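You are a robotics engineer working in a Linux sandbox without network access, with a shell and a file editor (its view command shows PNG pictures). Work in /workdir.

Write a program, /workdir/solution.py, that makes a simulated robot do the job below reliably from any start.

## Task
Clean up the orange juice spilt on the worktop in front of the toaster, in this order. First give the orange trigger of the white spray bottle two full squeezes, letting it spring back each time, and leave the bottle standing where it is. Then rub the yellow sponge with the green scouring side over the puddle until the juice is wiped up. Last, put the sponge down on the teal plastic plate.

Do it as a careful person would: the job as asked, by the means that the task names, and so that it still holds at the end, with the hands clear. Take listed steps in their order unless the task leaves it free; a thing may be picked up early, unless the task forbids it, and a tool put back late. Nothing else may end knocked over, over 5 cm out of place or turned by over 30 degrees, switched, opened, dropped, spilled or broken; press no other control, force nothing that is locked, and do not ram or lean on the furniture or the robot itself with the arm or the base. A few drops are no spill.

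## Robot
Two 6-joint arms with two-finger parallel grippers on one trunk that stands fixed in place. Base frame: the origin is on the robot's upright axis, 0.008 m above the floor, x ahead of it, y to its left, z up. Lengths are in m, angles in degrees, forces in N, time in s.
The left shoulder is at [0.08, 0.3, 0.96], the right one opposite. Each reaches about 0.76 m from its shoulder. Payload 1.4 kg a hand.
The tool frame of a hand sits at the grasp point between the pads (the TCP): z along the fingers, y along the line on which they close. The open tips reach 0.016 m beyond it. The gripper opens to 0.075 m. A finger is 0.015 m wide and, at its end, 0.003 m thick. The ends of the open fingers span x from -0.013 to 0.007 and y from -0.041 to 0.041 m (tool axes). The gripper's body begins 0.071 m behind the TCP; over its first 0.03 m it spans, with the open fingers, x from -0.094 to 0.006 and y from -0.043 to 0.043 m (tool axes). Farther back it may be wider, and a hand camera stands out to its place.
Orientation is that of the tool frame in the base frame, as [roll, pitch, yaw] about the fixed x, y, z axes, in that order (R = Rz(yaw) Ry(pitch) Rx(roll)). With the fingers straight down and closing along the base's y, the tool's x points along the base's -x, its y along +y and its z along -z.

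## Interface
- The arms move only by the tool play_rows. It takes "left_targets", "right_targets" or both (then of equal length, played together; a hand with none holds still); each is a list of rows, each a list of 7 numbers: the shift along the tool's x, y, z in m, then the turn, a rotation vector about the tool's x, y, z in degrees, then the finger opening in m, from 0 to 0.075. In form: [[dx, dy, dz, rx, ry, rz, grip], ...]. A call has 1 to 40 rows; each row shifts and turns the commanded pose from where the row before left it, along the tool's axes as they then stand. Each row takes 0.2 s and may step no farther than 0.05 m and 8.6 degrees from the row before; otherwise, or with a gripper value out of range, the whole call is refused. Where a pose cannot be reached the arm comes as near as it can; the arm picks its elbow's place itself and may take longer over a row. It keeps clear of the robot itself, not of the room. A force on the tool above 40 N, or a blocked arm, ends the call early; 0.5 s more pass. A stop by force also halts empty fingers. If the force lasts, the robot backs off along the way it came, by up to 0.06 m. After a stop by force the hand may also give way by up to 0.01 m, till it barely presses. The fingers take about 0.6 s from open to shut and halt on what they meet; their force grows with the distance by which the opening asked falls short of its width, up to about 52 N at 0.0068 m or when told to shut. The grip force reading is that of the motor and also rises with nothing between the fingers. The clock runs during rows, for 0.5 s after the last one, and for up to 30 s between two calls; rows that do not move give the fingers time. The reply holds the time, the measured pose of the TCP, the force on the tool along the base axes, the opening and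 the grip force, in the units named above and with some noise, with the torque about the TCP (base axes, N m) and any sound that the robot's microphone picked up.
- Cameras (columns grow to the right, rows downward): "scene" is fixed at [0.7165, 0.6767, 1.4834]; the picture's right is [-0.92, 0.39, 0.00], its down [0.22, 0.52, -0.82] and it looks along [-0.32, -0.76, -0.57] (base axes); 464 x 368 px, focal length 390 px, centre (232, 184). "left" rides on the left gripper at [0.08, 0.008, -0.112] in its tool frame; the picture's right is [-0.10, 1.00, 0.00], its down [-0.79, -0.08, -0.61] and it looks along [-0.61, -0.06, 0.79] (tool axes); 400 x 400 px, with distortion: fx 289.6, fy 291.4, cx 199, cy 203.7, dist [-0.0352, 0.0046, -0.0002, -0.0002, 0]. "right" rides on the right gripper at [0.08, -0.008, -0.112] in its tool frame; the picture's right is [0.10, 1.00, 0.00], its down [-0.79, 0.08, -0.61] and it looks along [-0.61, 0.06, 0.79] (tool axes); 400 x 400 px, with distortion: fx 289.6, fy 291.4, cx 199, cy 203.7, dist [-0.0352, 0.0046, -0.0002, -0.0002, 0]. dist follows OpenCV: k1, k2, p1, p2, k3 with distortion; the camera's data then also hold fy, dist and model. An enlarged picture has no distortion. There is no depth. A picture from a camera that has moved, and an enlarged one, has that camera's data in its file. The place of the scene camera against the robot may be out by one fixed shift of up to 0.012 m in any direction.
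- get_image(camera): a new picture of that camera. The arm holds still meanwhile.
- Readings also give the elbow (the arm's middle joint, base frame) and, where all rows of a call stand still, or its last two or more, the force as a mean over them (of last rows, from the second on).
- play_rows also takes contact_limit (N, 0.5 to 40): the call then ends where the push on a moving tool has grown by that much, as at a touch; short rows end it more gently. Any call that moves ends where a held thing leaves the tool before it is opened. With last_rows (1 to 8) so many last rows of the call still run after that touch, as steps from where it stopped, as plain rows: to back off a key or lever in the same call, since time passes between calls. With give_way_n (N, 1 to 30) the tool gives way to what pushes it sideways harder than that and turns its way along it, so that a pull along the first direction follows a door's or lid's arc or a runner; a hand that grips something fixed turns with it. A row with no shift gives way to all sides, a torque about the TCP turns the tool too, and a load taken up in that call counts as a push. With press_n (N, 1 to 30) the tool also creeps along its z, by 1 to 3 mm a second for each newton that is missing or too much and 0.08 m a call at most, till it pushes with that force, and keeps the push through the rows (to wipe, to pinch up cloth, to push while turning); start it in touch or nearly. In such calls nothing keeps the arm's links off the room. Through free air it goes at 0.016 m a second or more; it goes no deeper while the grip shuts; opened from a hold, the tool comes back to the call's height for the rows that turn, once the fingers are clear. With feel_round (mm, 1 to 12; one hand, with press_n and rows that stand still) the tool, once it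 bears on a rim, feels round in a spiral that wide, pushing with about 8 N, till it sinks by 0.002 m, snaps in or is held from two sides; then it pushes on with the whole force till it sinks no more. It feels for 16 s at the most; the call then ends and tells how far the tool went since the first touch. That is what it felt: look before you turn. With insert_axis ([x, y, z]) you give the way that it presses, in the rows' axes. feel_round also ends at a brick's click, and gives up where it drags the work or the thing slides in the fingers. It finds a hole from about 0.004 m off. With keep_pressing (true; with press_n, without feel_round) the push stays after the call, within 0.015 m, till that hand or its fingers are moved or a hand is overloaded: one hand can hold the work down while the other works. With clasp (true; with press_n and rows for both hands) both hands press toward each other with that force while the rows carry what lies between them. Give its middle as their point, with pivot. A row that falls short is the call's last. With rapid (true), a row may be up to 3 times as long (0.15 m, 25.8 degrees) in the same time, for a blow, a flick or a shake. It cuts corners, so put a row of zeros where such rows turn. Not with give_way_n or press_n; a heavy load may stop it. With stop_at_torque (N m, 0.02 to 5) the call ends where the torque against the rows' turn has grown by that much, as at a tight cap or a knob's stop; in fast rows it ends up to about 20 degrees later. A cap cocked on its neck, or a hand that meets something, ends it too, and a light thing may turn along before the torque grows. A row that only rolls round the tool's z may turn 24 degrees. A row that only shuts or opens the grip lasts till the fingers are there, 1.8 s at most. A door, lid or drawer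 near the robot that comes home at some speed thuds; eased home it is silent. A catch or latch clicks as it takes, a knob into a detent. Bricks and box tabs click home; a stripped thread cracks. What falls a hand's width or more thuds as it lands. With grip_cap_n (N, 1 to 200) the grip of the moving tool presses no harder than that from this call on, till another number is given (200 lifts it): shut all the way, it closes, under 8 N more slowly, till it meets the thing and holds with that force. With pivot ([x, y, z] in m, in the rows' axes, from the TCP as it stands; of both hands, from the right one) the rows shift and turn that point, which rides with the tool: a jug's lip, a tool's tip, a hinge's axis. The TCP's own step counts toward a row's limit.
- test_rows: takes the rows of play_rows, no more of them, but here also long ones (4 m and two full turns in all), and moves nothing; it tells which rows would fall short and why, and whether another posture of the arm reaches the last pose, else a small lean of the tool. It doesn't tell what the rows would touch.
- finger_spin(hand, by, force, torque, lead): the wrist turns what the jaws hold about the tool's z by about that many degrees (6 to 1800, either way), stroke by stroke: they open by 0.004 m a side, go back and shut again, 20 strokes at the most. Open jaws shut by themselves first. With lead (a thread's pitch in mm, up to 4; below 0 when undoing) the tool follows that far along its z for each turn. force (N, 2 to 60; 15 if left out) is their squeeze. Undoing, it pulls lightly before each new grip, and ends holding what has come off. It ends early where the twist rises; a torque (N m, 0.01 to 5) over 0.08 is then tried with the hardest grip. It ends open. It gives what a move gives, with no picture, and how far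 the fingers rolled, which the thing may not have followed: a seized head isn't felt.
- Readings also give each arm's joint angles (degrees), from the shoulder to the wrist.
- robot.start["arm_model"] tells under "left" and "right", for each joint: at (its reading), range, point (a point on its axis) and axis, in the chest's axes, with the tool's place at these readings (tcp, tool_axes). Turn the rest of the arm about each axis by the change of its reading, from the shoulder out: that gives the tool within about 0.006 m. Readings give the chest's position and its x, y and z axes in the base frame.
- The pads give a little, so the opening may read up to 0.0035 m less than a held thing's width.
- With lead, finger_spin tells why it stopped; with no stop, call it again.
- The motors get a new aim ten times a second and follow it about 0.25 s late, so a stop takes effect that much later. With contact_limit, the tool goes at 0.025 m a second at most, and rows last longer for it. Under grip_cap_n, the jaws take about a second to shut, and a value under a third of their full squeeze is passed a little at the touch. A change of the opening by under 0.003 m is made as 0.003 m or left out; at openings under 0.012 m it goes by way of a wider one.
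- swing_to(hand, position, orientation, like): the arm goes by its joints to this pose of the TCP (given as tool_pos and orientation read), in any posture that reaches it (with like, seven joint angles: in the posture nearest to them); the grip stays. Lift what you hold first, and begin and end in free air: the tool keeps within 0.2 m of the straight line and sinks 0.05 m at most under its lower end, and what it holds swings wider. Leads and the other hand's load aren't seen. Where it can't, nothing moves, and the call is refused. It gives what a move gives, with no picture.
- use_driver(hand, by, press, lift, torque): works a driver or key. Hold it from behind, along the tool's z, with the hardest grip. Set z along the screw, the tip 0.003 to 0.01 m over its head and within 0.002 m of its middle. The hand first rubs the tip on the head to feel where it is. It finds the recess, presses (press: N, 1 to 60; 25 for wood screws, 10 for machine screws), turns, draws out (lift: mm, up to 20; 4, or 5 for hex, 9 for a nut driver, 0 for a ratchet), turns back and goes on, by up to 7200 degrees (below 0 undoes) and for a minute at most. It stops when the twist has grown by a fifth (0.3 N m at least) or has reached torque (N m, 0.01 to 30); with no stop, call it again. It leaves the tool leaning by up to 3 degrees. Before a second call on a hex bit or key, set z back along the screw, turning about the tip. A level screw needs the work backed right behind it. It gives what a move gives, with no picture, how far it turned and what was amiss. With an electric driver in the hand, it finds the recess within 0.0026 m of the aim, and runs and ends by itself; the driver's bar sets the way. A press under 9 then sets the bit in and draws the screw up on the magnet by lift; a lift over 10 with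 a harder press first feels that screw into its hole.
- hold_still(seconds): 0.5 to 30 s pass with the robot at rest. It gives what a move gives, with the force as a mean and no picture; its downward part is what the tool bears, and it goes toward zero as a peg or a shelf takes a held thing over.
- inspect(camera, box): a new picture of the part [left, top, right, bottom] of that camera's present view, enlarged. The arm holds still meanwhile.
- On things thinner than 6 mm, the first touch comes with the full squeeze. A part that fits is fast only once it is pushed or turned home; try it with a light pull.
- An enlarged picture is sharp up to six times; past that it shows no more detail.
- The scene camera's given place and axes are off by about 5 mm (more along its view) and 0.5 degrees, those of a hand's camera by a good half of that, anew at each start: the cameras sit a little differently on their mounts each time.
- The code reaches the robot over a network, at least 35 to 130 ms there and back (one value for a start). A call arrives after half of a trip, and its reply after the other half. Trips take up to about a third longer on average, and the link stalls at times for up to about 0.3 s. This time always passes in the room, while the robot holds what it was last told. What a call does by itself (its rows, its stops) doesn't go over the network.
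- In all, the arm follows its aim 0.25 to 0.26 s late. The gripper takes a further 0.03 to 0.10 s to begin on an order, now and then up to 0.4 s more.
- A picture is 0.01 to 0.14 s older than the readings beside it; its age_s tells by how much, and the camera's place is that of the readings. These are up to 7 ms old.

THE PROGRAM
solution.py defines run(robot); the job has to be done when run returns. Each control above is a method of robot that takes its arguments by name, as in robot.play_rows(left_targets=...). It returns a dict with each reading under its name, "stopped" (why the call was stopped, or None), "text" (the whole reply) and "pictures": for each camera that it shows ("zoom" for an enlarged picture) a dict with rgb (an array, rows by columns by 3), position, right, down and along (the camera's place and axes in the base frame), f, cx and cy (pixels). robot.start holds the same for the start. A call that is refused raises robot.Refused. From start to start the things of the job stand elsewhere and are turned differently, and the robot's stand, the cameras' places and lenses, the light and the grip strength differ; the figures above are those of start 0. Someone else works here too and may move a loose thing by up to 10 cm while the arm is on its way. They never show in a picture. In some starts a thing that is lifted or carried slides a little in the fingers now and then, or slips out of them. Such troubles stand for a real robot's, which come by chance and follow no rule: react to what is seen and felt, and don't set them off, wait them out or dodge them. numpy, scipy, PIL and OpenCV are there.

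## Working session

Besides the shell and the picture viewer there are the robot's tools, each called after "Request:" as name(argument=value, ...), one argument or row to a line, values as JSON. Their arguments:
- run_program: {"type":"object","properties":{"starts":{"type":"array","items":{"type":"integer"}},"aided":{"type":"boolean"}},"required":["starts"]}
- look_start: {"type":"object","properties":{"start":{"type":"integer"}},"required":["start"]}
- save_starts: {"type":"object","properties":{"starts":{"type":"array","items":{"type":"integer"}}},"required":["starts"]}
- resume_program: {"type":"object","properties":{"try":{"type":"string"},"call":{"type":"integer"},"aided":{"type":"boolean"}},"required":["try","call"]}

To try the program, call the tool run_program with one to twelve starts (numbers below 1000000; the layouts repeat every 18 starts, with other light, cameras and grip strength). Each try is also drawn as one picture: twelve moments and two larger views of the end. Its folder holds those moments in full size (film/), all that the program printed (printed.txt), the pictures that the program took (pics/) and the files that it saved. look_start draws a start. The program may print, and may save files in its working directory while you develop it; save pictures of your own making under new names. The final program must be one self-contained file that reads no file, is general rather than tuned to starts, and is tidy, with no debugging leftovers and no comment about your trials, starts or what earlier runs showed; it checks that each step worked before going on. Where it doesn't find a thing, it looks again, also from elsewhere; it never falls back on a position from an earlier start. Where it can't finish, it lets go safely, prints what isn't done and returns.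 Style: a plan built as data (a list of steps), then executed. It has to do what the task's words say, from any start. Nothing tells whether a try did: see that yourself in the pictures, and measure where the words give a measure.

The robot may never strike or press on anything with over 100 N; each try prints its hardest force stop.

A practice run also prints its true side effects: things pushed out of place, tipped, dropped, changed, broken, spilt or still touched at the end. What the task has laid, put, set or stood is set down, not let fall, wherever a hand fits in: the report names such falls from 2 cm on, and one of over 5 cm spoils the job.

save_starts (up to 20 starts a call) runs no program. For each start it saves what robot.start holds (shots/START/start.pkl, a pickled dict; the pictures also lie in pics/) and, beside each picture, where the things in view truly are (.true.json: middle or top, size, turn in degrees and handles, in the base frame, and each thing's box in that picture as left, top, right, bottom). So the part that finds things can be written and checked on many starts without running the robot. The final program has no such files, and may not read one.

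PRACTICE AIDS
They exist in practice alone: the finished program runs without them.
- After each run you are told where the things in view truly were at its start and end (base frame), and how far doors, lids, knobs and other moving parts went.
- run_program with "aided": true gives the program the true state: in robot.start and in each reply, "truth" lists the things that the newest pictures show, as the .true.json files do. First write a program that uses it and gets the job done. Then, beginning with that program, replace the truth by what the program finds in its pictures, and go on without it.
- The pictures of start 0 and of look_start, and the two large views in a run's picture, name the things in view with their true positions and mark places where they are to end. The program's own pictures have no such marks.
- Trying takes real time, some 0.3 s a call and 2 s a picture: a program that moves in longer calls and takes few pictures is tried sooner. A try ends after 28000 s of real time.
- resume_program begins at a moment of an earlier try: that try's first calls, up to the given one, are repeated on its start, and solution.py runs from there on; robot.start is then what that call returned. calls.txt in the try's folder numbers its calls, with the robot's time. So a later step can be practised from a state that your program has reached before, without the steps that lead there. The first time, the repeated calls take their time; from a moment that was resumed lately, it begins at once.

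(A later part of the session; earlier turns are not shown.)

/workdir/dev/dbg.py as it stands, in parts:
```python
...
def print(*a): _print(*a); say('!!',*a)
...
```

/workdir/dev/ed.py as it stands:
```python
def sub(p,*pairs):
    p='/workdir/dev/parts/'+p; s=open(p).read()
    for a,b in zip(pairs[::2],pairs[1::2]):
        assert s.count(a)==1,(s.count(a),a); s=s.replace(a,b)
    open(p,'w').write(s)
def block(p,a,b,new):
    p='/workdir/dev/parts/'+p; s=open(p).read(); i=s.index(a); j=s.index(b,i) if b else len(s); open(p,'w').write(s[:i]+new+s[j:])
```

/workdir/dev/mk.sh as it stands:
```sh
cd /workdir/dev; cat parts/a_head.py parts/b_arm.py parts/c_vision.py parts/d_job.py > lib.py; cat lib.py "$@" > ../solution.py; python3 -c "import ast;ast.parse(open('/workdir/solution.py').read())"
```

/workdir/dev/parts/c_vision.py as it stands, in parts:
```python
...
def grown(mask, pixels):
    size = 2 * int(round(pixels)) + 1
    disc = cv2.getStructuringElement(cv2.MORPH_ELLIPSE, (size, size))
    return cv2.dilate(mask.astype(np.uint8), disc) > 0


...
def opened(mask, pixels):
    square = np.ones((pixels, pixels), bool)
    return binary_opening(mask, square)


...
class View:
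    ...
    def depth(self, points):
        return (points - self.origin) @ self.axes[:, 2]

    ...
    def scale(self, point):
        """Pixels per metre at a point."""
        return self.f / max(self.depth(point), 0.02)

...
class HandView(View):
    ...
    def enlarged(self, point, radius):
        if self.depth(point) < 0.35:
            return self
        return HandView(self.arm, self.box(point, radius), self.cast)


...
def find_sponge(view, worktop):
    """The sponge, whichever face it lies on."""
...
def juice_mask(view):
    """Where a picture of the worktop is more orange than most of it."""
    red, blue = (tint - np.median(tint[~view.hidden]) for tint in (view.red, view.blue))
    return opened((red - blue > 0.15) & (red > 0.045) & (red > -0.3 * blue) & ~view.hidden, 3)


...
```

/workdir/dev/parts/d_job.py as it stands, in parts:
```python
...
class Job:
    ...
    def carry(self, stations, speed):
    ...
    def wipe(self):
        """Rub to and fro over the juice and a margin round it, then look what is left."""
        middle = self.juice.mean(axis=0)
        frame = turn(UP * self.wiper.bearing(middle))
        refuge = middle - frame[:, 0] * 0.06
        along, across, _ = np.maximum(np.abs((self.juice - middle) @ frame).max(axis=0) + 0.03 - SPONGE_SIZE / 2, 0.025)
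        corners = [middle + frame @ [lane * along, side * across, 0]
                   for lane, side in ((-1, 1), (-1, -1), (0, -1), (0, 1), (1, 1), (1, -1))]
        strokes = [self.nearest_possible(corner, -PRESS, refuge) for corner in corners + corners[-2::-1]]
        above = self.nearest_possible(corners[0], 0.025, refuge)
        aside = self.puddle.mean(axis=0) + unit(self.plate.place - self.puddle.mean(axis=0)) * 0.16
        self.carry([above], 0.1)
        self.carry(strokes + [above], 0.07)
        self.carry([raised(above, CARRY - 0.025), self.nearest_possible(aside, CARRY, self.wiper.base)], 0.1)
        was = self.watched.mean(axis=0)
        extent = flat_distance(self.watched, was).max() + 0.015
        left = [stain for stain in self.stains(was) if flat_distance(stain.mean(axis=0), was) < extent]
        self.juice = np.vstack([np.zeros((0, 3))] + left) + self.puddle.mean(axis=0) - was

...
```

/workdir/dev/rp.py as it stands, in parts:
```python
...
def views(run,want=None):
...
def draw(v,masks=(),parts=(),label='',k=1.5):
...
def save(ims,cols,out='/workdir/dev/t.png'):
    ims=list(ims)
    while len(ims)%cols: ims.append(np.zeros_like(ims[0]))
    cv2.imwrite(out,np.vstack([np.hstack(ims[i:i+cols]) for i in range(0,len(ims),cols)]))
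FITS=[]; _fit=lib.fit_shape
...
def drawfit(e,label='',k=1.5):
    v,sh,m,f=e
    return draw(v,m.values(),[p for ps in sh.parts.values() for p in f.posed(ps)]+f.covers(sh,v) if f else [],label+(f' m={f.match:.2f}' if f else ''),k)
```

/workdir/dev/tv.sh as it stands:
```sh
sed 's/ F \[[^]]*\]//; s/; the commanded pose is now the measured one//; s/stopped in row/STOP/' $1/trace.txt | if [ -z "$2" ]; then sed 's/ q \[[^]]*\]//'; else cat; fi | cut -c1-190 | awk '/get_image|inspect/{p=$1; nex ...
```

View /workdir/dev/t.png

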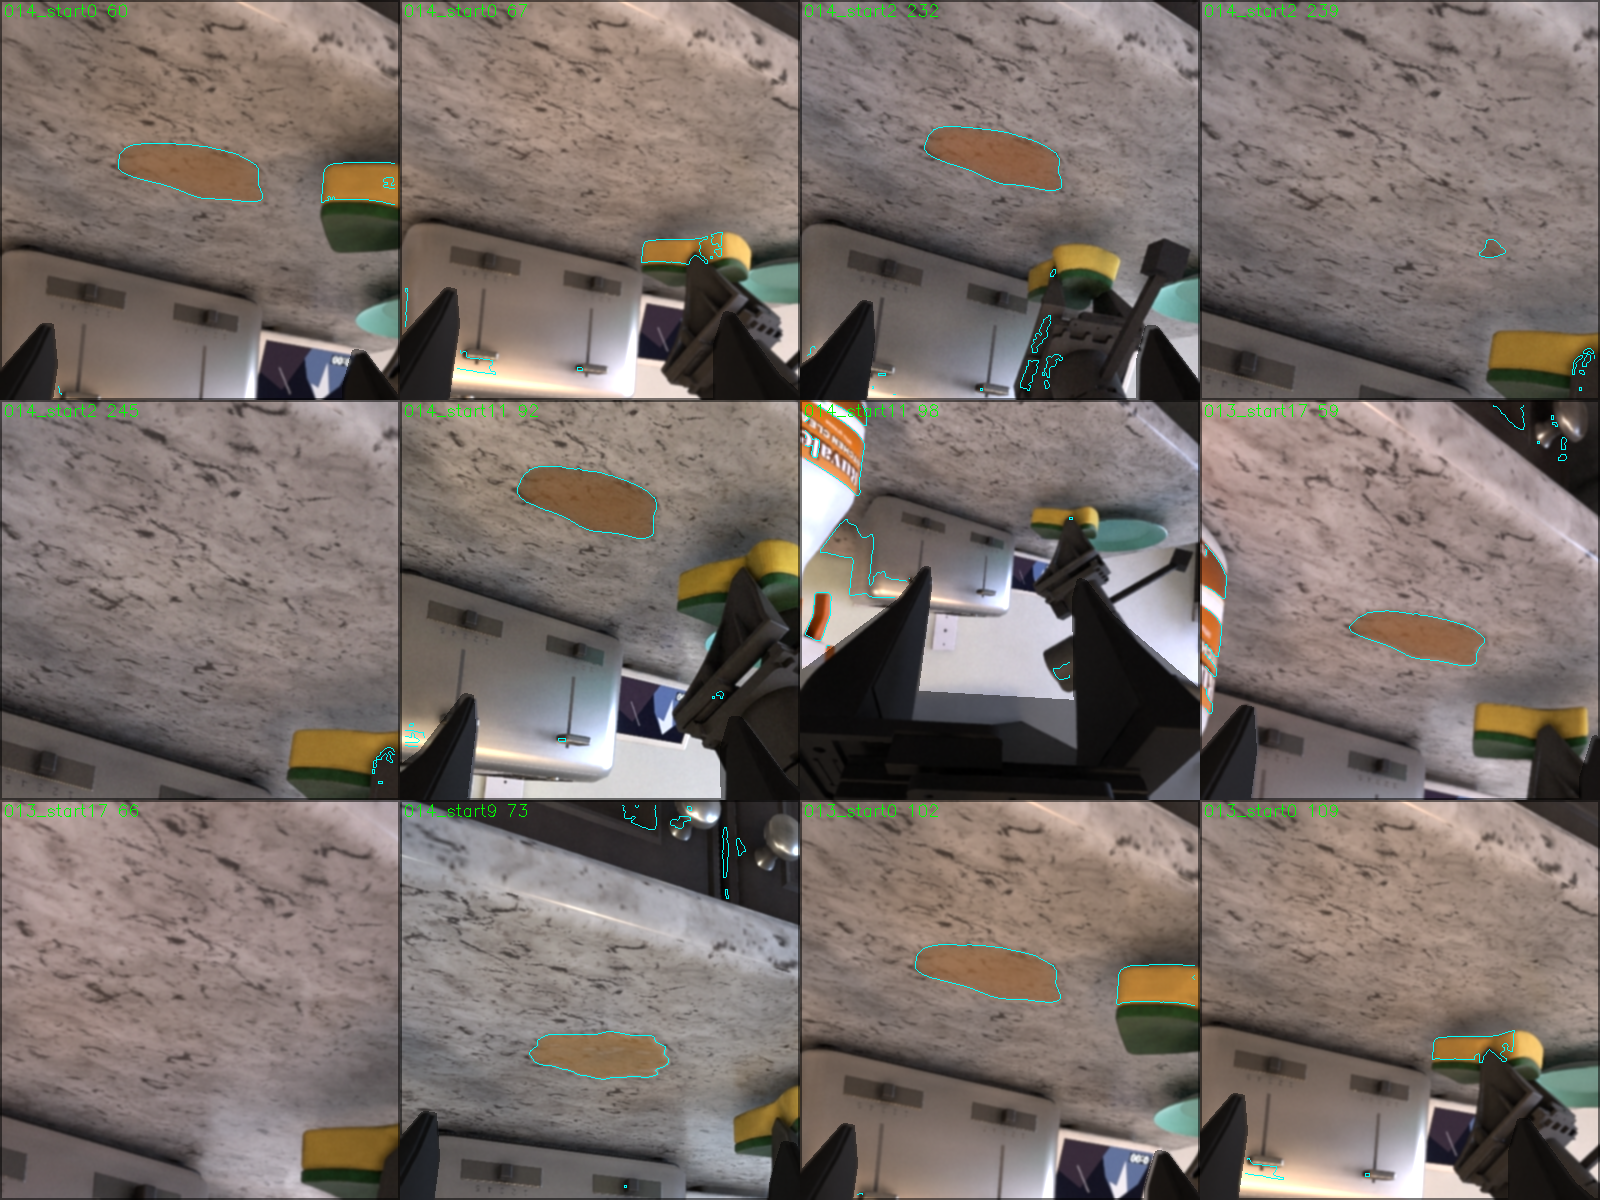

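```bash
cd /workdir/dev && python3 - <<'E'
from ed import *
sub('c_vision.py','''    """Where a picture of the worktop is more orange than most of it."""''','''    """Where a picture of the worktop is more orange than most of it, apart from the sponge's yellow."""''',
'''    return opened((red - blue > 0.15) & (red > 0.045) & (red > -0.3 * blue) & ~view.hidden, 3)
''','''    sponge = grown(opened((red - blue > 0.7) & (red < -0.45 * blue), 3), 6)
    return opened((red - blue > 0.15) & (red > 0.045) & (red > -0.3 * blue) & ~sponge & ~view.hidden, 3)
''','if self.depth(point) < 0.35:','if radius * self.scale(point) > 105:')
sub('d_job.py','self.carry(strokes + [above], 0.07)','self.carry(strokes * 2 + [above], 0.07)')
E
sh mk.sh dbg.py
```

```text
(no output)
```

Request:
run_program(
  starts=[2,3,11,12,17,26],
  aided=true,
)

```text
start 2: the program ran to its end; ended at 175 s after 104 calls; force stops 0; side effects: none; picture: runs/015_start2/film.png
truly, at the start (base frame, m): second spray bottle trigger middle [0.55, -0.26, 1.127], turned to -0.0 degrees (shut 0.0, open 20.0); sponge middle [0.585, 0.05, 0.918]; plastic plate middle [0.556, 0.251, 0.913], turned 138.0 degrees; spray bottle middle [0.528, -0.289, 1.037], turned -127.0 degrees; egg cup middle [0.68, -0.354, 0.929], turned -87.0 degrees; pot cupboard right door middle [0.426, -0.272, 0.474], turned to 0.0 degrees (shut 0.0, open 105.0); pot cupboard left door middle [0.405, 0.148, 0.474], turned to 0.0 degrees (shut 0.0, open 105.0)
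truly, at the end (base frame, m): second spray bottle trigger middle [0.551, -0.258, 1.127], turned to -0.0 degrees (shut 0.0, open 20.0); sponge middle [0.553, 0.252, 0.927]; plastic plate middle [0.556, 0.251, 0.913], turned 138.0 degrees; spray bottle middle [0.529, -0.287, 1.037], turned -128.0 degrees; egg cup middle [0.68, -0.354, 0.929], turned -87.0 degrees
truly, parts that move: second spray bottle trigger turns from 0 (shut) to 20 (open) degrees: -0 at the start, -0 to 20 on the way, -0 at the end; pot cupboard right door turns from 0 (shut) to 105 (open) degrees: 0 at the start, 0 to 0 on the way, 0 at the end; pot cupboard left door turns from 0 (shut) to 105 (open) degrees: 0 at the start, 0 to 0 on the way, 0 at the end; right toaster lever slides from 0 (shut) to 68 (open) mm: -0 at the start, -0 to -0 on the way, -0 at the end; left browning slider slides from 0 (shut) to 54 (open) mm: 27 at the start, 27 to 27 on the way, 27 at the end; left toaster lever slides from 0 (shut) to 68 (open) mm: -0 at the start, -0 to -0 on the way, -0 at the end; right browning slider slides from 0 (shut) to 54 (open) mm: 27 at the start, 27 to 27 on the way, 27 at the end
wipe up the juice: its check did not hold
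Done: sprayed twice, wiped up the juice and put the sponge on the plate.

start 3: the program ran to its end; ended at 161 s after 93 calls; force stops 0; side effects: none; picture: runs/015_start3/film.png
truly, at the start (base frame, m): second spray bottle trigger middle [0.573, -0.157, 1.126], turned to -0.0 degrees (shut 0.0, open 20.0); sponge middle [0.554, 0.184, 0.917]; plastic plate middle [0.545, 0.363, 0.912], turned -169.0 degrees; spray bottle middle [0.552, -0.187, 1.035], turned -125.0 degrees; egg cup middle [0.706, -0.246, 0.928], turned -85.0 degrees; pot cupboard left door middle [0.413, 0.246, 0.473], turned to 0.0 degrees (shut 0.0, open 105.0); left browning slider middle [0.716, 0.141, 0.945], slid to 0.027 (shut 0.0, open 0.054)
truly, at the end (base frame, m): second spray bottle trigger middle [0.573, -0.154, 1.126], turned to -0.0 degrees (shut 0.0, open 20.0); sponge middle [0.556, 0.367, 0.926]; plastic plate middle [0.55, 0.363, 0.912], turned -168.0 degrees; spray bottle middle [0.552, -0.184, 1.036], turned -126.0 degrees; egg cup middle [0.706, -0.246, 0.928], turned -85.0 degrees
truly, parts that move: second spray bottle trigger turns from 0 (shut) to 20 (open) degrees: -0 at the start, -0 to 20 on the way, -0 at the end; pot cupboard left door turns from 0 (shut) to 105 (open) degrees: 0 at the start, 0 to 0 on the way, 0 at the end; left browning slider slides from 0 (shut) to 54 (open) mm: 27 at the start, 27 to 27 on the way, 27 at the end; right browning slider slides from 0 (shut) to 54 (open) mm: 27 at the start, 27 to 27 on the way, 27 at the end; right toaster lever slides from 0 (shut) to 68 (open) mm: -0 at the start, -0 to -0 on the way, -0 at the end; left toaster lever slides from 0 (shut) to 68 (open) mm: -0 at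 the start, -0 to -0 on the way, -0 at the end
wipe up the juice: its check did not hold
Done: sprayed twice, wiped up the juice and put the sponge on the plate.

start 11: the program ran to its end; ended at 117 s after 82 calls; force stops 0; side effects: none; picture: runs/015_start11/film.png
truly, at the start (base frame, m): second spray bottle trigger middle [0.495, -0.266, 1.143], turned to -0.0 degrees (shut 0.0, open 20.0); sponge middle [0.441, 0.036, 0.934]; plastic plate middle [0.533, 0.208, 0.929], turned 101.0 degrees; spray bottle middle [0.471, -0.293, 1.053], turned -132.0 degrees; egg cup middle [0.616, -0.37, 0.946], turned -92.0 degrees
truly, at the end (base frame, m): second spray bottle trigger middle [0.504, -0.267, 1.143], turned to -0.0 degrees (shut 0.0, open 20.0); sponge middle [0.537, 0.206, 0.943]; plastic plate middle [0.537, 0.207, 0.929], turned 101.0 degrees; spray bottle middle [0.475, -0.29, 1.053], turned -141.0 degrees; egg cup middle [0.616, -0.37, 0.946], turned -92.0 degrees; right browning slider middle [0.668, -0.121, 0.962], slid to 0.027 (shut 0.0, open 0.054); right cancel key middle [0.703, -0.122, 1.113], slid to -0.0 (shut 0.0, open 0.002)
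truly, parts that move: second spray bottle trigger turns from 0 (shut) to 20 (open) degrees: -0 at the start, -0 to 20 on the way, -0 at the end; right browning slider slides from 0 (shut) to 54 (open) mm: 27 at the start, 27 to 27 on the way, 27 at the end; right cancel key slides from 0 (shut) to 2 (open) mm: -0 at the start, -0 to -0 on the way, -0 at the end; left cancel key slides from 0 (shut) to 2 (open) mm: -0 at the start, -0 to -0 on the way, -0 at the end; left browning slider slides from 0 (shut) to 54 (open) mm: 27 at the start, 27 to 27 on the way, 27 at the end; right toaster lever slides from 0 (shut) to 68 (open) mm: -0 at the start, -0 to -0 on the way, -0 at the end; left toaster lever slides from 0 (shut) to 68 (open) mm: -0 at the start, -0 to -0 on the way, -0 at the end
Done: sprayed twice, wiped up the juice and put the sponge on the plate.

start 12: the program ran to its end; ended at 118 s after 87 calls; force stops 0; side effects: none; picture: runs/015_start12/film.png
truly, at the start (base frame, m): second spray bottle trigger middle [0.669, -0.127, 1.143], turned to -0.0 degrees (shut 0.0, open 20.0); sponge middle [0.509, 0.099, 0.934]; plastic plate middle [0.678, 0.245, 0.929], turned -163.0 degrees; spray bottle middle [0.648, -0.157, 1.053], turned -125.0 degrees; pot cupboard left door middle [0.511, 0.276, 0.49], turned to 0.0 degrees (shut 0.0, open 105.0); egg cup middle [0.802, -0.217, 0.945], turned -85.0 degrees; left browning slider middle [0.812, 0.171, 0.962], slid to 0.027 (shut 0.0, open 0.054); pot cupboard right door middle [0.545, -0.143, 0.49], turned to 0.0 degrees (shut 0.0, open 105.0)
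truly, at the end (base frame, m): second spray bottle trigger middle [0.671, -0.124, 1.143], turned to -0.0 degrees (shut 0.0, open 20.0); sponge middle [0.688, 0.249, 0.943]; plastic plate middle [0.684, 0.244, 0.929], turned -163.0 degrees; spray bottle middle [0.649, -0.153, 1.053], turned -127.0 degrees
truly, parts that move: second spray bottle trigger turns from 0 (shut) to 20 (open) degrees: -0 at the start, -0 to 20 on the way, -0 at the end; pot cupboard left door turns from 0 (shut) to 105 (open) degrees: 0 at the start, 0 to 0 on the way, 0 at the end; left browning slider slides from 0 (shut) to 54 (open) mm: 27 at the start, 27 to 27 on the way, 27 at the end; pot cupboard right door turns from 0 (shut) to 105 (open) degrees: 0 at the start, 0 to 0 on the way, 0 at the end; right browning slider slides from 0 (shut) to 54 (open) mm: 27 at the start, 27 to 27 on the way, 27 at the end; right cancel key slides from 0 (shut) to 2 (open) mm: -0 at the start, -0 to -0 on the way, -0 at the end; right toaster lever slides from 0 (shut) to 68 (open) mm: -0 at the start, -0 to -0 on the way, -0 at the end; left cancel key slides from 0 (shut) to 2 (open) mm: -0 at the start, -0 to -0 on the way, -0 at the end
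Done: sprayed twice, wiped up the juice and put the sponge on the plate.

start 17: the program ran to its end; ended at 137 s after 81 calls; force stops 0; side effects: none; picture: runs/015_start17/film.png
truly, at the start (base frame, m): second spray bottle trigger middle [0.539, -0.174, 1.14], turned to -0.0 degrees (shut 0.0, open 20.0); sponge middle [0.548, 0.129, 0.931]; plastic plate middle [0.534, 0.355, 0.925], turned -24.0 degrees; spray bottle middle [0.513, -0.2, 1.049], turned -135.0 degrees; egg cup middle [0.654, -0.285, 0.942], turned -95.0 degrees; pot cupboard left door middle [0.393, 0.264, 0.487], turned to 17.6 degrees (shut 0.0, open 105.0); pot cupboard right door middle [0.415, -0.168, 0.487], turned to 0.0 degrees (shut 0.0, open 105.0)
truly, at the end (base frame, m): second spray bottle trigger middle [0.541, -0.171, 1.14], turned to -0.0 degrees (shut 0.0, open 20.0); sponge middle [0.538, 0.354, 0.94]; plastic plate middle [0.536, 0.355, 0.925], turned -24.0 degrees; spray bottle middle [0.515, -0.197, 1.049], turned -135.0 degrees; egg cup middle [0.654, -0.285, 0.942], turned -95.0 degrees
truly, parts that move: second spray bottle trigger turns from 0 (shut) to 20 (open) degrees: -0 at the start, -0 to 20 on the way, -0 at the end; pot cupboard left door turns from 0 (shut) to 105 (open) degrees: 17.6 at the start, 17.6 to 17.6 on the way, 17.6 at the end; pot cupboard right door turns from 0 (shut) to 105 (open) degrees: 0 at the start, 0 to 0 on the way, 0 at the end; right toaster lever slides from 0 (shut) to 68 (open) mm: -0 at the start, -0 to -0 on the way, -0 at the end; left browning slider slides from 0 (shut) to 54 (open) mm: 27 at the start, 27 to 27 on the way, 27 at the end; left toaster lever slides from 0 (shut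) to 68 (open) mm: -0 at the start, -0 to -0 on the way, -0 at the end; right browning slider slides from 0 (shut) to 54 (open) mm: 27 at the start, 27 to 27 on the way, 27 at the end
wipe up the juice: the arm was held up with the sponge
Done: sprayed twice, wiped up the juice and put the sponge on the plate.

start 26: the program ran to its end; ended at 134 s after 86 calls; force stops 0; side effects: none; picture: runs/015_start26/film.png
truly, at the start (base frame, m): second spray bottle trigger middle [0.6, 0.168, 1.132], turned to -0.0 degrees (shut 0.0, open 20.0); sponge middle [0.451, 0.448, 0.923]; plastic plate middle [0.295, 0.566, 0.917], turned -97.0 degrees; left toaster lever middle [0.626, 0.558, 1.038], slid to -0.0 (shut 0.0, open 0.068); smart display middle [0.519, 0.748, 0.967], turned -47.0 degrees; timer start key middle [0.534, 0.762, 1.007], slid to -0.0 (shut 0.0, open 0.002); add thirty seconds key middle [0.513, 0.784, 1.007], slid to -0.0 (shut 0.0, open 0.002)
truly, at the end (base frame, m): second spray bottle trigger middle [0.6, 0.172, 1.132], turned to -0.0 degrees (shut 0.0, open 20.0); sponge middle [0.299, 0.568, 0.932]; plastic plate middle [0.297, 0.569, 0.917], turned -97.0 degrees
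truly, parts that move: second spray bottle trigger turns from 0 (shut) to 20 (open) degrees: -0 at the start, -0 to 20 on the way, -0 at the end; left toaster lever slides from 0 (shut) to 68 (open) mm: -0 at the start, -0 to -0 on the way, -0 at the end; timer start key slides from 0 (shut) to 2 (open) mm: -0 at the start, -0 to -0 on the way, -0 at the end; add thirty seconds key slides from 0 (shut) to 2 (open) mm: -0 at the start, -0 to -0 on the way, -0 at the end; left browning slider slides from 0 (shut) to 54 (open) mm: 27 at the start, 27 to 27 on the way, 27 at the end; right browning slider slides from 0 (shut) to 54 (open) mm: 27 at the start, 27 to 27 on the way, 27 at the end; right toaster lever slides from 0 (shut) to 68 (open) mm: -0 at the start, -0 to -0 on the way, -0 at the end
Done: sprayed twice, wiped up the juice and put the sponge on the plate.
```

```bash
cd /workdir; sh dev/tv.sh runs/015_start11 | sed -n '/bring a hand/,/leave the bottle/p' | cut -c1-150; for s in 2 3 17; do echo START $s; grep -v -E 'get_image|inspect' runs/015_start$s/trace.txt | sed -n '/== wipe/,/take the hands/p' | cut -c1-260| awk '/fit sponge/{if(l)next; l=1} {print}'; done; grep -h tips runs/015_*/trace.txt | cut -c1-32 | paste - - - - -
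```

```text
== bring a hand to the spray head
#13   > fit spray bottle S [ 0.4605 -0.3032  1.1258] yaw 47.0 up [ 0. -0.  1.] m 0.93  1.0s | [0.471, -0.293, 1.053] -132.0 0
#14 t=17.7 l n=40 [0.3674, -0.1955, 1.1233] w 0.0749 0.1   
#15 t=19.1 l n=4 [0.388, -0.2181, 1.112] w 0.0749 0.1   
#16   > fit spray bottle H [ 0.4772 -0.2969  1.1365] yaw 48.1 up [-0.01  0.05  1.  ] m 0.89 pad [ -0.4 111.9 -19.4] 0.2s | [0.471, -0.293, 1.053] -132
#17 t=21.7 l n=7 [0.4586, -0.2569, 1.1228] w 0.0749 0.0   
#18 t=22.4 l n=1 [0.4554, -0.2585, 1.1198] w 0.0749 0.1   
#19   > fit spray bottle H [ 0.4719 -0.2942  1.1367] yaw 45.7 up [-0.01  0.04  1.  ] m 0.92 pad [ 14.6  29.4 -14.2] 0.2s | [0.471, -0.293, 1.053] -132
== put the fingers round the trigger
#20 t=24.2 l n=3 [0.4769, -0.2788, 1.1246] w 0.0749 0.0   
#21 t=24.9 l n=1 [0.4773, -0.2785, 1.1233] w 0.0749 0.0   
#22   > fit spray bottle H [ 0.4777 -0.2912  1.136 ] yaw 38.0 up [-0.04  0.05  1.  ] m 0.94 pad [  8.6   3.1 -11.1] 0.3s | [0.473, -0.293, 1.053] -140
#23 t=26.5 l n=2 [0.4824, -0.2789, 1.1166] w 0.0749 0.0   
#24 t=27.5 l n=2 [0.4857, -0.2763, 1.1189] w 0.0749 0.0   
#25 t=28.4 l n=1 [0.4856, -0.2765, 1.1232] w 0.0749 0.0   
#26   > fit spray bottle H [ 0.4765 -0.2883  1.1346] yaw 37.0 up [-0.04  0.05  1.  ] m 0.81 pad [ 14.4  -3.2 -10. ] 0.3s | [0.473, -0.293, 1.053] -140
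#27 t=29.9 l n=1 [0.4836, -0.2758, 1.1146] w 0.0749 0.1   
#28 t=30.6 l n=1 [0.4833, -0.2745, 1.1191] w 0.0749 0.0   
#29   > fit spray bottle H [ 0.4762 -0.2881  1.1346] yaw 36.5 up [-0.03  0.05  1.  ] m 0.88 pad [ 13.8  -0.2 -13.8] 0.2s | [0.473, -0.293, 1.053] -140
== give the trigger its first squeeze
#30 t=33.8 l n=4 [0.4802, -0.2768, 1.1178] w 0.0449 33.1 {'grip_cap_n': 38}  ['heard: click']
#31 t=35.8 l n=4 [0.481, -0.2762, 1.1161] w 0.0746 0.1   
== let the trigger spring back
#32 t=36.6 l n=1 [0.4859, -0.2717, 1.123] w 0.0746 0.0   
#33 t=37.5 l n=2 [0.4816, -0.2749, 1.1197] w 0.0746 0.1   
#34 t=38.3 l n=1 [0.4841, -0.2731, 1.1199] w 0.0746 0.1   
#35   > fit spray bottle H [ 0.4774 -0.2871  1.1338] yaw 35.7 up [-0.04  0.04  1.  ] m 0.82 pad [ 13.6   0.3 -12.4] 0.3s | [0.475, -0.292, 1.053] -140
== give the trigger its second squeeze
#36 t=41.6 l n=4 [0.4809, -0.2756, 1.1189] w 0.047 33.3 {'grip_cap_n': 38}  ['heard: click']
#37 t=43.1 l n=4 [0.4841, -0.2733, 1.1198] w 0.0749 0.0   
== let the trigger spring back
#38 t=43.9 l n=1 [0.4841, -0.2734, 1.1232] w 0.0749 0.1   
#39 t=44.8 l n=2 [0.484, -0.2734, 1.1202] w 0.0749 0.0   
#40   > fit spray bottle H [ 0.4786 -0.287   1.1344] yaw 35.4 up [-0.04  0.05  1.  ] m 0.88 pad [ 12.2   0.9 -12.6] 0.2s | [0.475, -0.291, 1.053] -141
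== leave the bottle standing
START 2
== wipe up the juice
#69 t=96.4 l n=8 [0.5002, -0.0369, 0.9453] F [2.6, -1.2, 0.0] w 0.0421 6.7 q [38, 37, 0, 71, 31, 90, 0]   
#70 t=105.0 l n=40 [0.5377, -0.0839, 0.9228] F [7.0, -6.6, 4.1] w 0.0424 6.9 q [38, 49, 0, 57, 28, 88, 0]   
#71 t=113.6 l n=40 [0.5456, -0.0939, 0.9238] F [-4.3, 4.4, 0.8] w 0.0421 6.3 q [39, 56, 0, 43, 37, 90, 0]   
#72 t=121.6 l n=37 [0.494, -0.0412, 0.9388] F [-0.4, -0.2, -2.7] w 0.0421 6.8 q [38, 37, 0, 72, 31, 90, 0]   
#73 t=123.5 l n=7 [0.5083, 0.0613, 0.9592] F [6.5, -3.5, 2.6] w 0.0421 6.7 q [28, 25, 0, 85, 29, 90, 0]   
#74 t=124.3 r n=1 [0.2867, -0.1986, 1.0951] F [-0.4, 0.3, 0.2] w 0.0751 0.0 q [24, -31, 0, 109, 57, 90, 0]   
   > stains [(112, [0.5, -0.058], [0.01, 0.009]), (38, [0.588, 0.087], [0.01, 0.007])] expected [ 0.4888 -0.1169  0.9063]
!! wipe up the juice: its check did not hold
#77 t=126.1 l n=4 [0.498, 0.0029, 0.9526] F [-4.7, 3.6, -2.2] w 0.0421 6.9 q [34, 30, 0, 80, 28, 90, 0]   
#78 t=134.7 l n=40 [0.4947, -0.0301, 0.9208] F [4.0, -1.7, 2.3] w 0.0424 6.7 q [38, 32, 0, 86, 16, 91, 0]   
#79 t=141.9 l n=33 [0.4952, -0.0021, 0.9394] F [-1.6, -0.2, -3.9] w 0.0421 6.4 q [35, 31, 0, 81, 27, 89, 0]   
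#80 t=143.4 l n=5 [0.5089, 0.0605, 0.9595] F [4.6, -3.4, 0.1] w 0.0421 6.8 q [28, 25, 0, 85, 29, 90, 0]   
#81 t=144.2 r n=1 [0.2867, -0.1986, 1.0951] F [0.4, -0.1, -0.6] w 0.0751 0.1 q [24, -31, 0, 109, 57, 90, 0]   
   > stains [] expected [ 0.4888 -0.1169  0.9063]
== put the sponge down on the plate
   > fit plate S [0.5381 0.2418 0.9062] yaw 0.1 up [0.   0.01 1.  ] m 0.99  0.0s | [0.556, 0.251, 0.913] 138.0 0
#86 t=147.5 l n=10 [0.5245, 0.2439, 0.9608] F [3.7, -1.5, 0.2] w 0.0421 6.3 q [7, 16, 0, 97, 25, 90, 0]   
   > fit plate H [0.5551 0.2529 0.8963] yaw 0.1 up [0.03 0.   1.  ] m 0.99  0.0s | [0.556, 0.251, 0.913] 138.0 0
#88 t=148.6 l n=2 [0.5406, 0.2548, 0.9667] F [-6.4, -0.8, -2.6] w 0.0421 6.2 q [5, 19, 0, 93, 26, 90, 0]   
   > fit plate H [0.5542 0.2526 0.8962] yaw 0.4 up [0.03 0.01 1.  ] m 0.99  0.0s | [0.556, 0.251, 0.913] 138.0 0
#90 t=150.7 l n=7 [0.5436, 0.2542, 0.931] F [0.9, -0.8, 2.2] w 0.0421 6.6 q [5, 20, 0, 100, 17, 90, 0]   
#91 t=152.3 l n=4 [0.5427, 0.2543, 0.9285] F [-1.0, -0.6, 2.4] w 0.0751 0.1 q [5, 20, 0, 100, 16, 90, 0]   
#92 t=154.2 l n=7 [0.5028, 0.2585, 1.0042] F [3.9, -0.3, -0.3] w 0.0751 0.1 q [5, 10, 0, 95, 33, 90, 0]   
#93 t=158.2 l n=17 [0.1871, 0.5204, 1.1004] F [1.7, -0.8, -1.1] w 0.0751 0.0 q [-60, -30, 0, 108, 57, 90, 0]   
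   > fit sponge S [0.4957 0.2676 0.9355] yaw 52.9 up [-0.  0.  1.] m 0.14  0.5s | [0.553, 0.252, 0.927]  
#96 t=165.5 l n=21 [0.2964, 0.2165, 1.0982] F [-0.6, 1.0, -0.1] w 0.0751 0.1 q [19, -31, 0, 108, 57, 90, -1]   
   > fit plate S [0.5385 0.2417 0.9055] yaw 0.1 up [0.   0.01 1.  ] m 0.97  0.0s | [0.556, 0.251, 0.913] 138.0 0
== take the hands clear
START 3
== wipe up the juice
#66 t=95.7 l n=11 [0.5326, 0.0845, 0.9522] F [-6.4, 3.9, -3.1] w 0.0426 5.9 q [25, 33, 0, 72, 40, 90, 0]   
#67 t=104.2 l n=40 [0.5835, 0.0446, 0.9343] F [10.1, -7.2, 3.9] w 0.0428 6.8 q [26, 44, 0, 61, 33, 89, 0]   
#68 t=112.8 l n=40 [0.5849, 0.0412, 0.9333] F [-4.7, 2.8, 2.3] w 0.0428 7.2 q [26, 49, 0, 51, 42, 90, 0]   
#69 t=120.8 l n=37 [0.5309, 0.0806, 0.9566] F [-4.2, 2.3, -1.2] w 0.0426 6.3 q [25, 33, 0, 72, 39, 89, 0]   
#70 t=122.7 l n=7 [0.5423, 0.1853, 0.9644] F [1.4, -1.2, 1.2] w 0.0426 6.1 q [13, 28, 0, 78, 40, 90, 0]   
#71 t=123.5 r n=1 [0.2693, -0.1626, 1.1001] F [0.8, -1.3, 0.8] w 0.075 0.1 q [33, -30, 0, 107, 58, 90, 0]   
   > stains [(269, [0.552, -0.012], [0.022, 0.017])] expected [0.5634 0.0325 0.9113]
!! wipe up the juice: its check did not hold
#74 t=126.3 l n=9 [0.5215, 0.0195, 0.9616] F [-6.0, 3.4, -1.3] w 0.0426 6.4 q [31, 38, 0, 63, 43, 90, 0]   
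#75 t=134.9 l n=40 [0.5234, -0.0114, 0.9338] F [3.9, 1.5, 2.1] w 0.0428 7.5 q [34, 38, 0, 72, 29, 91, 0]   
#76 t=142.0 l n=33 [0.5199, 0.0178, 0.9601] F [-4.3, 2.6, -2.4] w 0.0426 6.2 q [31, 38, 0, 64, 42, 89, 0]   
#77 t=144.6 l n=10 [0.5417, 0.1848, 0.9646] F [6.7, -2.2, 0.8] w 0.0426 6.3 q [14, 28, 0, 78, 40, 90, 0]   
#78 t=145.3 r n=1 [0.2693, -0.1626, 1.1001] F [1.0, -0.2, 0.3] w 0.075 0.0 q [33, -30, 0, 107, 58, 90, 0]   
   > stains [] expected [0.5634 0.0325 0.9113]
== put the sponge down on the plate
   > fit plate S [0.5589 0.3704 0.9111] yaw -0.6 up [-0.01 -0.    1.  ] m 0.99  0.0s | [0.545, 0.363, 0.912] -169.0 0
#83 t=148.6 l n=10 [0.5463, 0.3692, 0.9721] F [-7.9, -0.9, -2.3] w 0.0426 5.8 q [-8, 25, 0, 80, 38, 90, -1]   
   > fit plate H [0.5559 0.3671 0.9098] yaw 0.1 up [-0.03  0.01  1.  ] m 0.99  0.0s | [0.545, 0.363, 0.912] -169.0 0
#85 t=150.7 l n=7 [0.549, 0.3677, 0.9403] F [2.8, 0.7, 4.6] w 0.0428 7.1 q [-8, 25, 0, 88, 29, 90, 0]   
#86 t=152.7 l n=4 [0.5495, 0.3682, 0.9432] F [0.6, -0.6, 1.8] w 0.0747 0.1 q [-8, 25, 0, 88, 29, 90, 0]   
#87 t=154.7 l n=7 [0.5052, 0.3604, 1.0061] F [-2.6, -0.1, -4.5] w 0.0747 0.0 q [-8, 17, 0, 84, 45, 90, 0]   
#88 t=158.1 l n=14 [0.1897, 0.5173, 1.1044] F [1.2, 0.3, 2.7] w 0.0747 0.1 q [-59, -30, 0, 106, 58, 90, 0]   
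   > fit sponge S [0.5712 0.373  0.9335] yaw 8.9 up [ 0.   -0.01  1.  ] m 0.92  0.1s | [0.556, 0.367, 0.926]  
   > fit plate S [0.5637 0.3712 0.9112] yaw -0.4 up [-0.01 -0.    1.  ] m 0.97  0.0s | [0.55, 0.363, 0.912] -168.0 0
== take the hands clear
START 17
== wipe up the juice
#57 t=72.8 l n=5 [0.524, 0.0533, 0.9687] F [-9.2, 5.1, -2.2] w 0.0429 6.8 q [28, 34, 0, 68, 42, 90, 0]   
#58 t=81.4 l n=40 [0.5732, 0.0154, 0.9376] F [8.7, -7.2, 4.2] w 0.0432 6.5 q [29, 46, 0, 56, 37, 89, 0]   
#59 t=90.0 l n=40 [0.5753, 0.0094, 0.9358] F [-1.7, 2.3, 4.2] w 0.0432 6.9 q [29, 52, 0, 45, 45, 90, 0]   
#60 t=91.8 l n=37 [0.5635, -0.0211, 0.94] F [1.3, -0.9, 0.5] w 0.0432 6.9 q [33, 51, 0, 46, 43, 92, 0]  stopped in row 4 (left hand): the held thing left the tool; the commanded pose is now the measured one ['stopped in row 4 (left hand): the held thing left t
!! wipe up the juice: the arm was held up with the sponge
#61 t=93.3 l n=5 [0.5291, 0.0491, 0.9588] F [8.6, -5.9, 2.5] w 0.0429 6.3 q [28, 37, 0, 65, 44, 90, 0]   
#62 t=101.9 l n=40 [0.5711, 0.0113, 0.9372] F [8.7, -5.8, 4.6] w 0.0432 6.7 q [29, 47, 0, 55, 37, 88, 0]   
#63 t=110.5 l n=40 [0.5733, 0.0095, 0.9379] F [-1.6, 0.9, 3.7] w 0.0432 6.8 q [29, 52, 0, 44, 47, 89, 0]   
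#64 t=118.5 l n=37 [0.5216, 0.0494, 0.9607] F [-1.2, -0.2, -0.6] w 0.0429 6.4 q [28, 35, 0, 68, 42, 89, 0]   
#65 t=120.4 l n=7 [0.5242, 0.1498, 0.9688] F [7.9, -3.5, 2.9] w 0.0429 6.8 q [18, 26, 0, 79, 41, 90, 0]   
#66 t=121.2 r n=1 [0.2739, -0.1698, 1.1071] F [-0.4, -0.5, 0.8] w 0.075 0.1 q [31, -30, 0, 105, 59, 90, 1]   
   > stains [] expected [0.5783 0.0361 0.9181]
== put the sponge down on the plate
   > fit plate S [0.5367 0.3502 0.9184] yaw -0.4 up [-0.    0.01  1.  ] m 0.99  0.0s | [0.534, 0.355, 0.925] -24.0 0
#71 t=124.5 l n=10 [0.5247, 0.3468, 0.9733] F [2.9, -0.8, -0.2] w 0.0429 6.0 q [-6, 21, 0, 85, 39, 90, 0]   
   > fit plate H [0.5344 0.3556 0.9142] yaw 0.2 up [0.   0.02 1.  ] m 0.97  0.0s | [0.534, 0.355, 0.925] -24.0 0
#73 t=126.6 l n=7 [0.528, 0.3527, 0.9446] F [2.9, 0.3, 5.6] w 0.0432 6.8 q [-6, 21, 0, 93, 30, 90, 0]   
#74 t=128.6 l n=4 [0.5285, 0.3524, 0.9469] F [1.5, 0.7, 1.5] w 0.075 0.1 q [-6, 21, 0, 93, 30, 90, 0]   
#75 t=130.5 l n=7 [0.4842, 0.3478, 1.014] F [0.0, -0.5, -2.8] w 0.075 0.0 q [-6, 12, 0, 87, 46, 90, 0]   
#76 t=134.7 l n=18 [0.1321, 0.5454, 1.1145] F [1.5, 0.8, 2.9] w 0.075 0.1 q [-72, -28, 0, 103, 60, 92, 1]   
   > fit sponge S [0.546  0.3456 0.9367] yaw 8.1 up [ 0.   -0.01  1.  ] m 0.97  0.1s | [0.538, 0.354, 0.94]  
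   > fit plate S [0.5389 0.3506 0.9186] yaw -0.3 up [-0.  0.  1.] m 0.98  0.0s | [0.536, 0.355, 0.925] -24.0 0
== take the hands clear
     tips [-56.4  30.2  96.7] [0	     tips [-18.2  -0.8  38.2] [0	     tips [-10.   -1.3  19.7] [0	     tips [-46.1 -43.   80.5] [0	     tips [-18.5   2.6  36. ] [0
     tips [-4.6  1.7 23.3] [0.50	     tips [-4.6  0.9 20.9] [0.50	     tips [-40.6 -27.3 106.3] [0	     tips [-22.1   5.7  33.4] [0	     tips [-8.1  0.4 21.5] [0.54
     tips [-56.7  34.7  98.1] [0	     tips [-15.4  15.6  44.4] [0	     tips [-51.9  38.3  98. ] [0	     tips [-15.1   2.9  32.9] [0	     tips [-6.4 -2.5 20.2] [0.58
     tips [-6.4 -0.8 19.7] [0.58	     tips [-54.9  18.9  95.8] [0	     tips [-21.1   1.1  34.9] [0	     tips [-9.7 -1.7 19.8] [0.45	     tips [-7.8  1.7 19.9] [0.45
     tips [-6.9  0.3 23.2] [0.45	     tips [ 1.2 38.9 88.1] [0.55	     tips [-6.3 24.3 47.4] [0.55	     tips [-24.7  50.5  82.8] [0	     tips [-22.4   3.   42.1] [0
     tips [-9.6 -1.3 22.1] [0.55				
```

```bash
cd /workdir/dev && sed -n '/== put the sponge/,$p' ../runs/015_start2/trace.txt | cut -c1-120 | tail -42 | grep -v 'm 0\.[0-3]'; cat > q2.py <<'E'
from rp import *
ims=[]
for run,ids in(('015_start2',[94,95,98]),('014_start0',[77]),('014_start26',[56,65,80,76])):
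  for i,v in views(run,ids):
    FITS.clear(); v.enlarged=lambda *a:v; s=find_sponge(v,.906); print(run,i,len(FITS),s and (s.place,s.axes[:,2],s.match))
    F=[e for e in FITS if e[3]]
    ims.append(drawfit(max(F,key=lambda e:e[3].match),f'{i}',1) if F else draw(v,k=1))
save(ims,4)
E
python3 q2.py
```

```text
== put the sponge down on the plate
#84 get_image scene
#85 inspect scene [58, 190, 225, 322]
   > fit plate S [0.5381 0.2418 0.9062] yaw 0.1 up [0.   0.01 1.  ] m 0.99  0.0s | [0.556, 0.251, 0.913] 138.0 0
#86 t=147.5 l n=10 [0.5245, 0.2439, 0.9608] F [3.7, -1.5, 0.2] w 0.0421 6.3 q [7, 16, 0, 97, 25, 90, 0]   
#87 get_image left
   > fit plate H [0.5551 0.2529 0.8963] yaw 0.1 up [0.03 0.   1.  ] m 0.99  0.0s | [0.556, 0.251, 0.913] 138.0 0
#88 t=148.6 l n=2 [0.5406, 0.2548, 0.9667] F [-6.4, -0.8, -2.6] w 0.0421 6.2 q [5, 19, 0, 93, 26, 90, 0]   
#89 get_image left
   > fit plate H [0.5542 0.2526 0.8962] yaw 0.4 up [0.03 0.01 1.  ] m 0.99  0.0s | [0.556, 0.251, 0.913] 138.0 0
#90 t=150.7 l n=7 [0.5436, 0.2542, 0.931] F [0.9, -0.8, 2.2] w 0.0421 6.6 q [5, 20, 0, 100, 17, 90, 0]   
#91 t=152.3 l n=4 [0.5427, 0.2543, 0.9285] F [-1.0, -0.6, 2.4] w 0.0751 0.1 q [5, 20, 0, 100, 16, 90, 0]   
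#92 t=154.2 l n=7 [0.5028, 0.2585, 1.0042] F [3.9, -0.3, -0.3] w 0.0751 0.1 q [5, 10, 0, 95, 33, 90, 0]   
#93 t=158.2 l n=17 [0.1871, 0.5204, 1.1004] F [1.7, -0.8, -1.1] w 0.0751 0.0 q [-60, -30, 0, 108, 57, 90, 0]   
#94 get_image scene
#95 inspect scene [87, 219, 194, 304]
#96 t=165.5 l n=21 [0.2964, 0.2165, 1.0982] F [-0.6, 1.0, -0.1] w 0.0751 0.1 q [19, -31, 0, 108, 57, 90, -1]   
#97 get_image scene
#98 inspect scene [84, 218, 191, 303]
#99 get_image left
#100 inspect left [212, 0, 396, 183]
   > fit sponge H [0.5495 0.2552 0.9096] yaw -5.8 up [ 0.04 -0.02  1.  ] m 0.87  0.2s | [0.553, 0.252, 0.927]  
#101 get_image scene
#102 inspect scene [59, 186, 225, 317]
   > fit plate S [0.5385 0.2417 0.9055] yaw 0.1 up [0.   0.01 1.  ] m 0.97  0.0s | [0.556, 0.251, 0.913] 138.0 0
== take the hands clear
#103 t=173.6 l n=20 [0.1851, 0.5156, 1.0963] F [1.1, -1.5, 1.1] w 0.0751 0.1 q [-60, -31, 0, 109, 57, 90, 0]   
#104 t=175.4 r n=6 [0.3099, -0.2997, 1.095] F [0.0, 2.3, -0.1] w 0.0751 0.0 q [0, -31, 0, 109, 57, 91, 0]   
!! Done: sprayed twice, wiped up the juice and put the sponge on the plate.
015_start2 94 6 None
015_start2 95 6 None
015_start2 98 6 None
014_start0 77 12 (array([0.6427, 0.2476, 0.927 ]), array([-0.0045, -0.0011,  1.    ]), np.float64(0.7916666666666666))
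014_start26 56 6 (array([0.4542, 0.4376, 0.931 ]), array([-0.8846,  0.4664, -0.0042]), np.float64(0.7549407114624506))
014_start26 65 5 (array([0.4514, 0.4449, 0.9329]), array([-0.8956,  0.4401, -0.0648]), np.float64(0.9394014345782834))
014_start26 76 12 (array([0.4   , 0.4017, 0.9703]), array([-0.9251,  0.378 , -0.0367]), np.float64(0.849290780141844))
014_start26 80 4 (array([0.4558, 0.4489, 0.937 ]), array([-0.8959,  0.4374, -0.0771]), np.float64(0.96451445386879))
```

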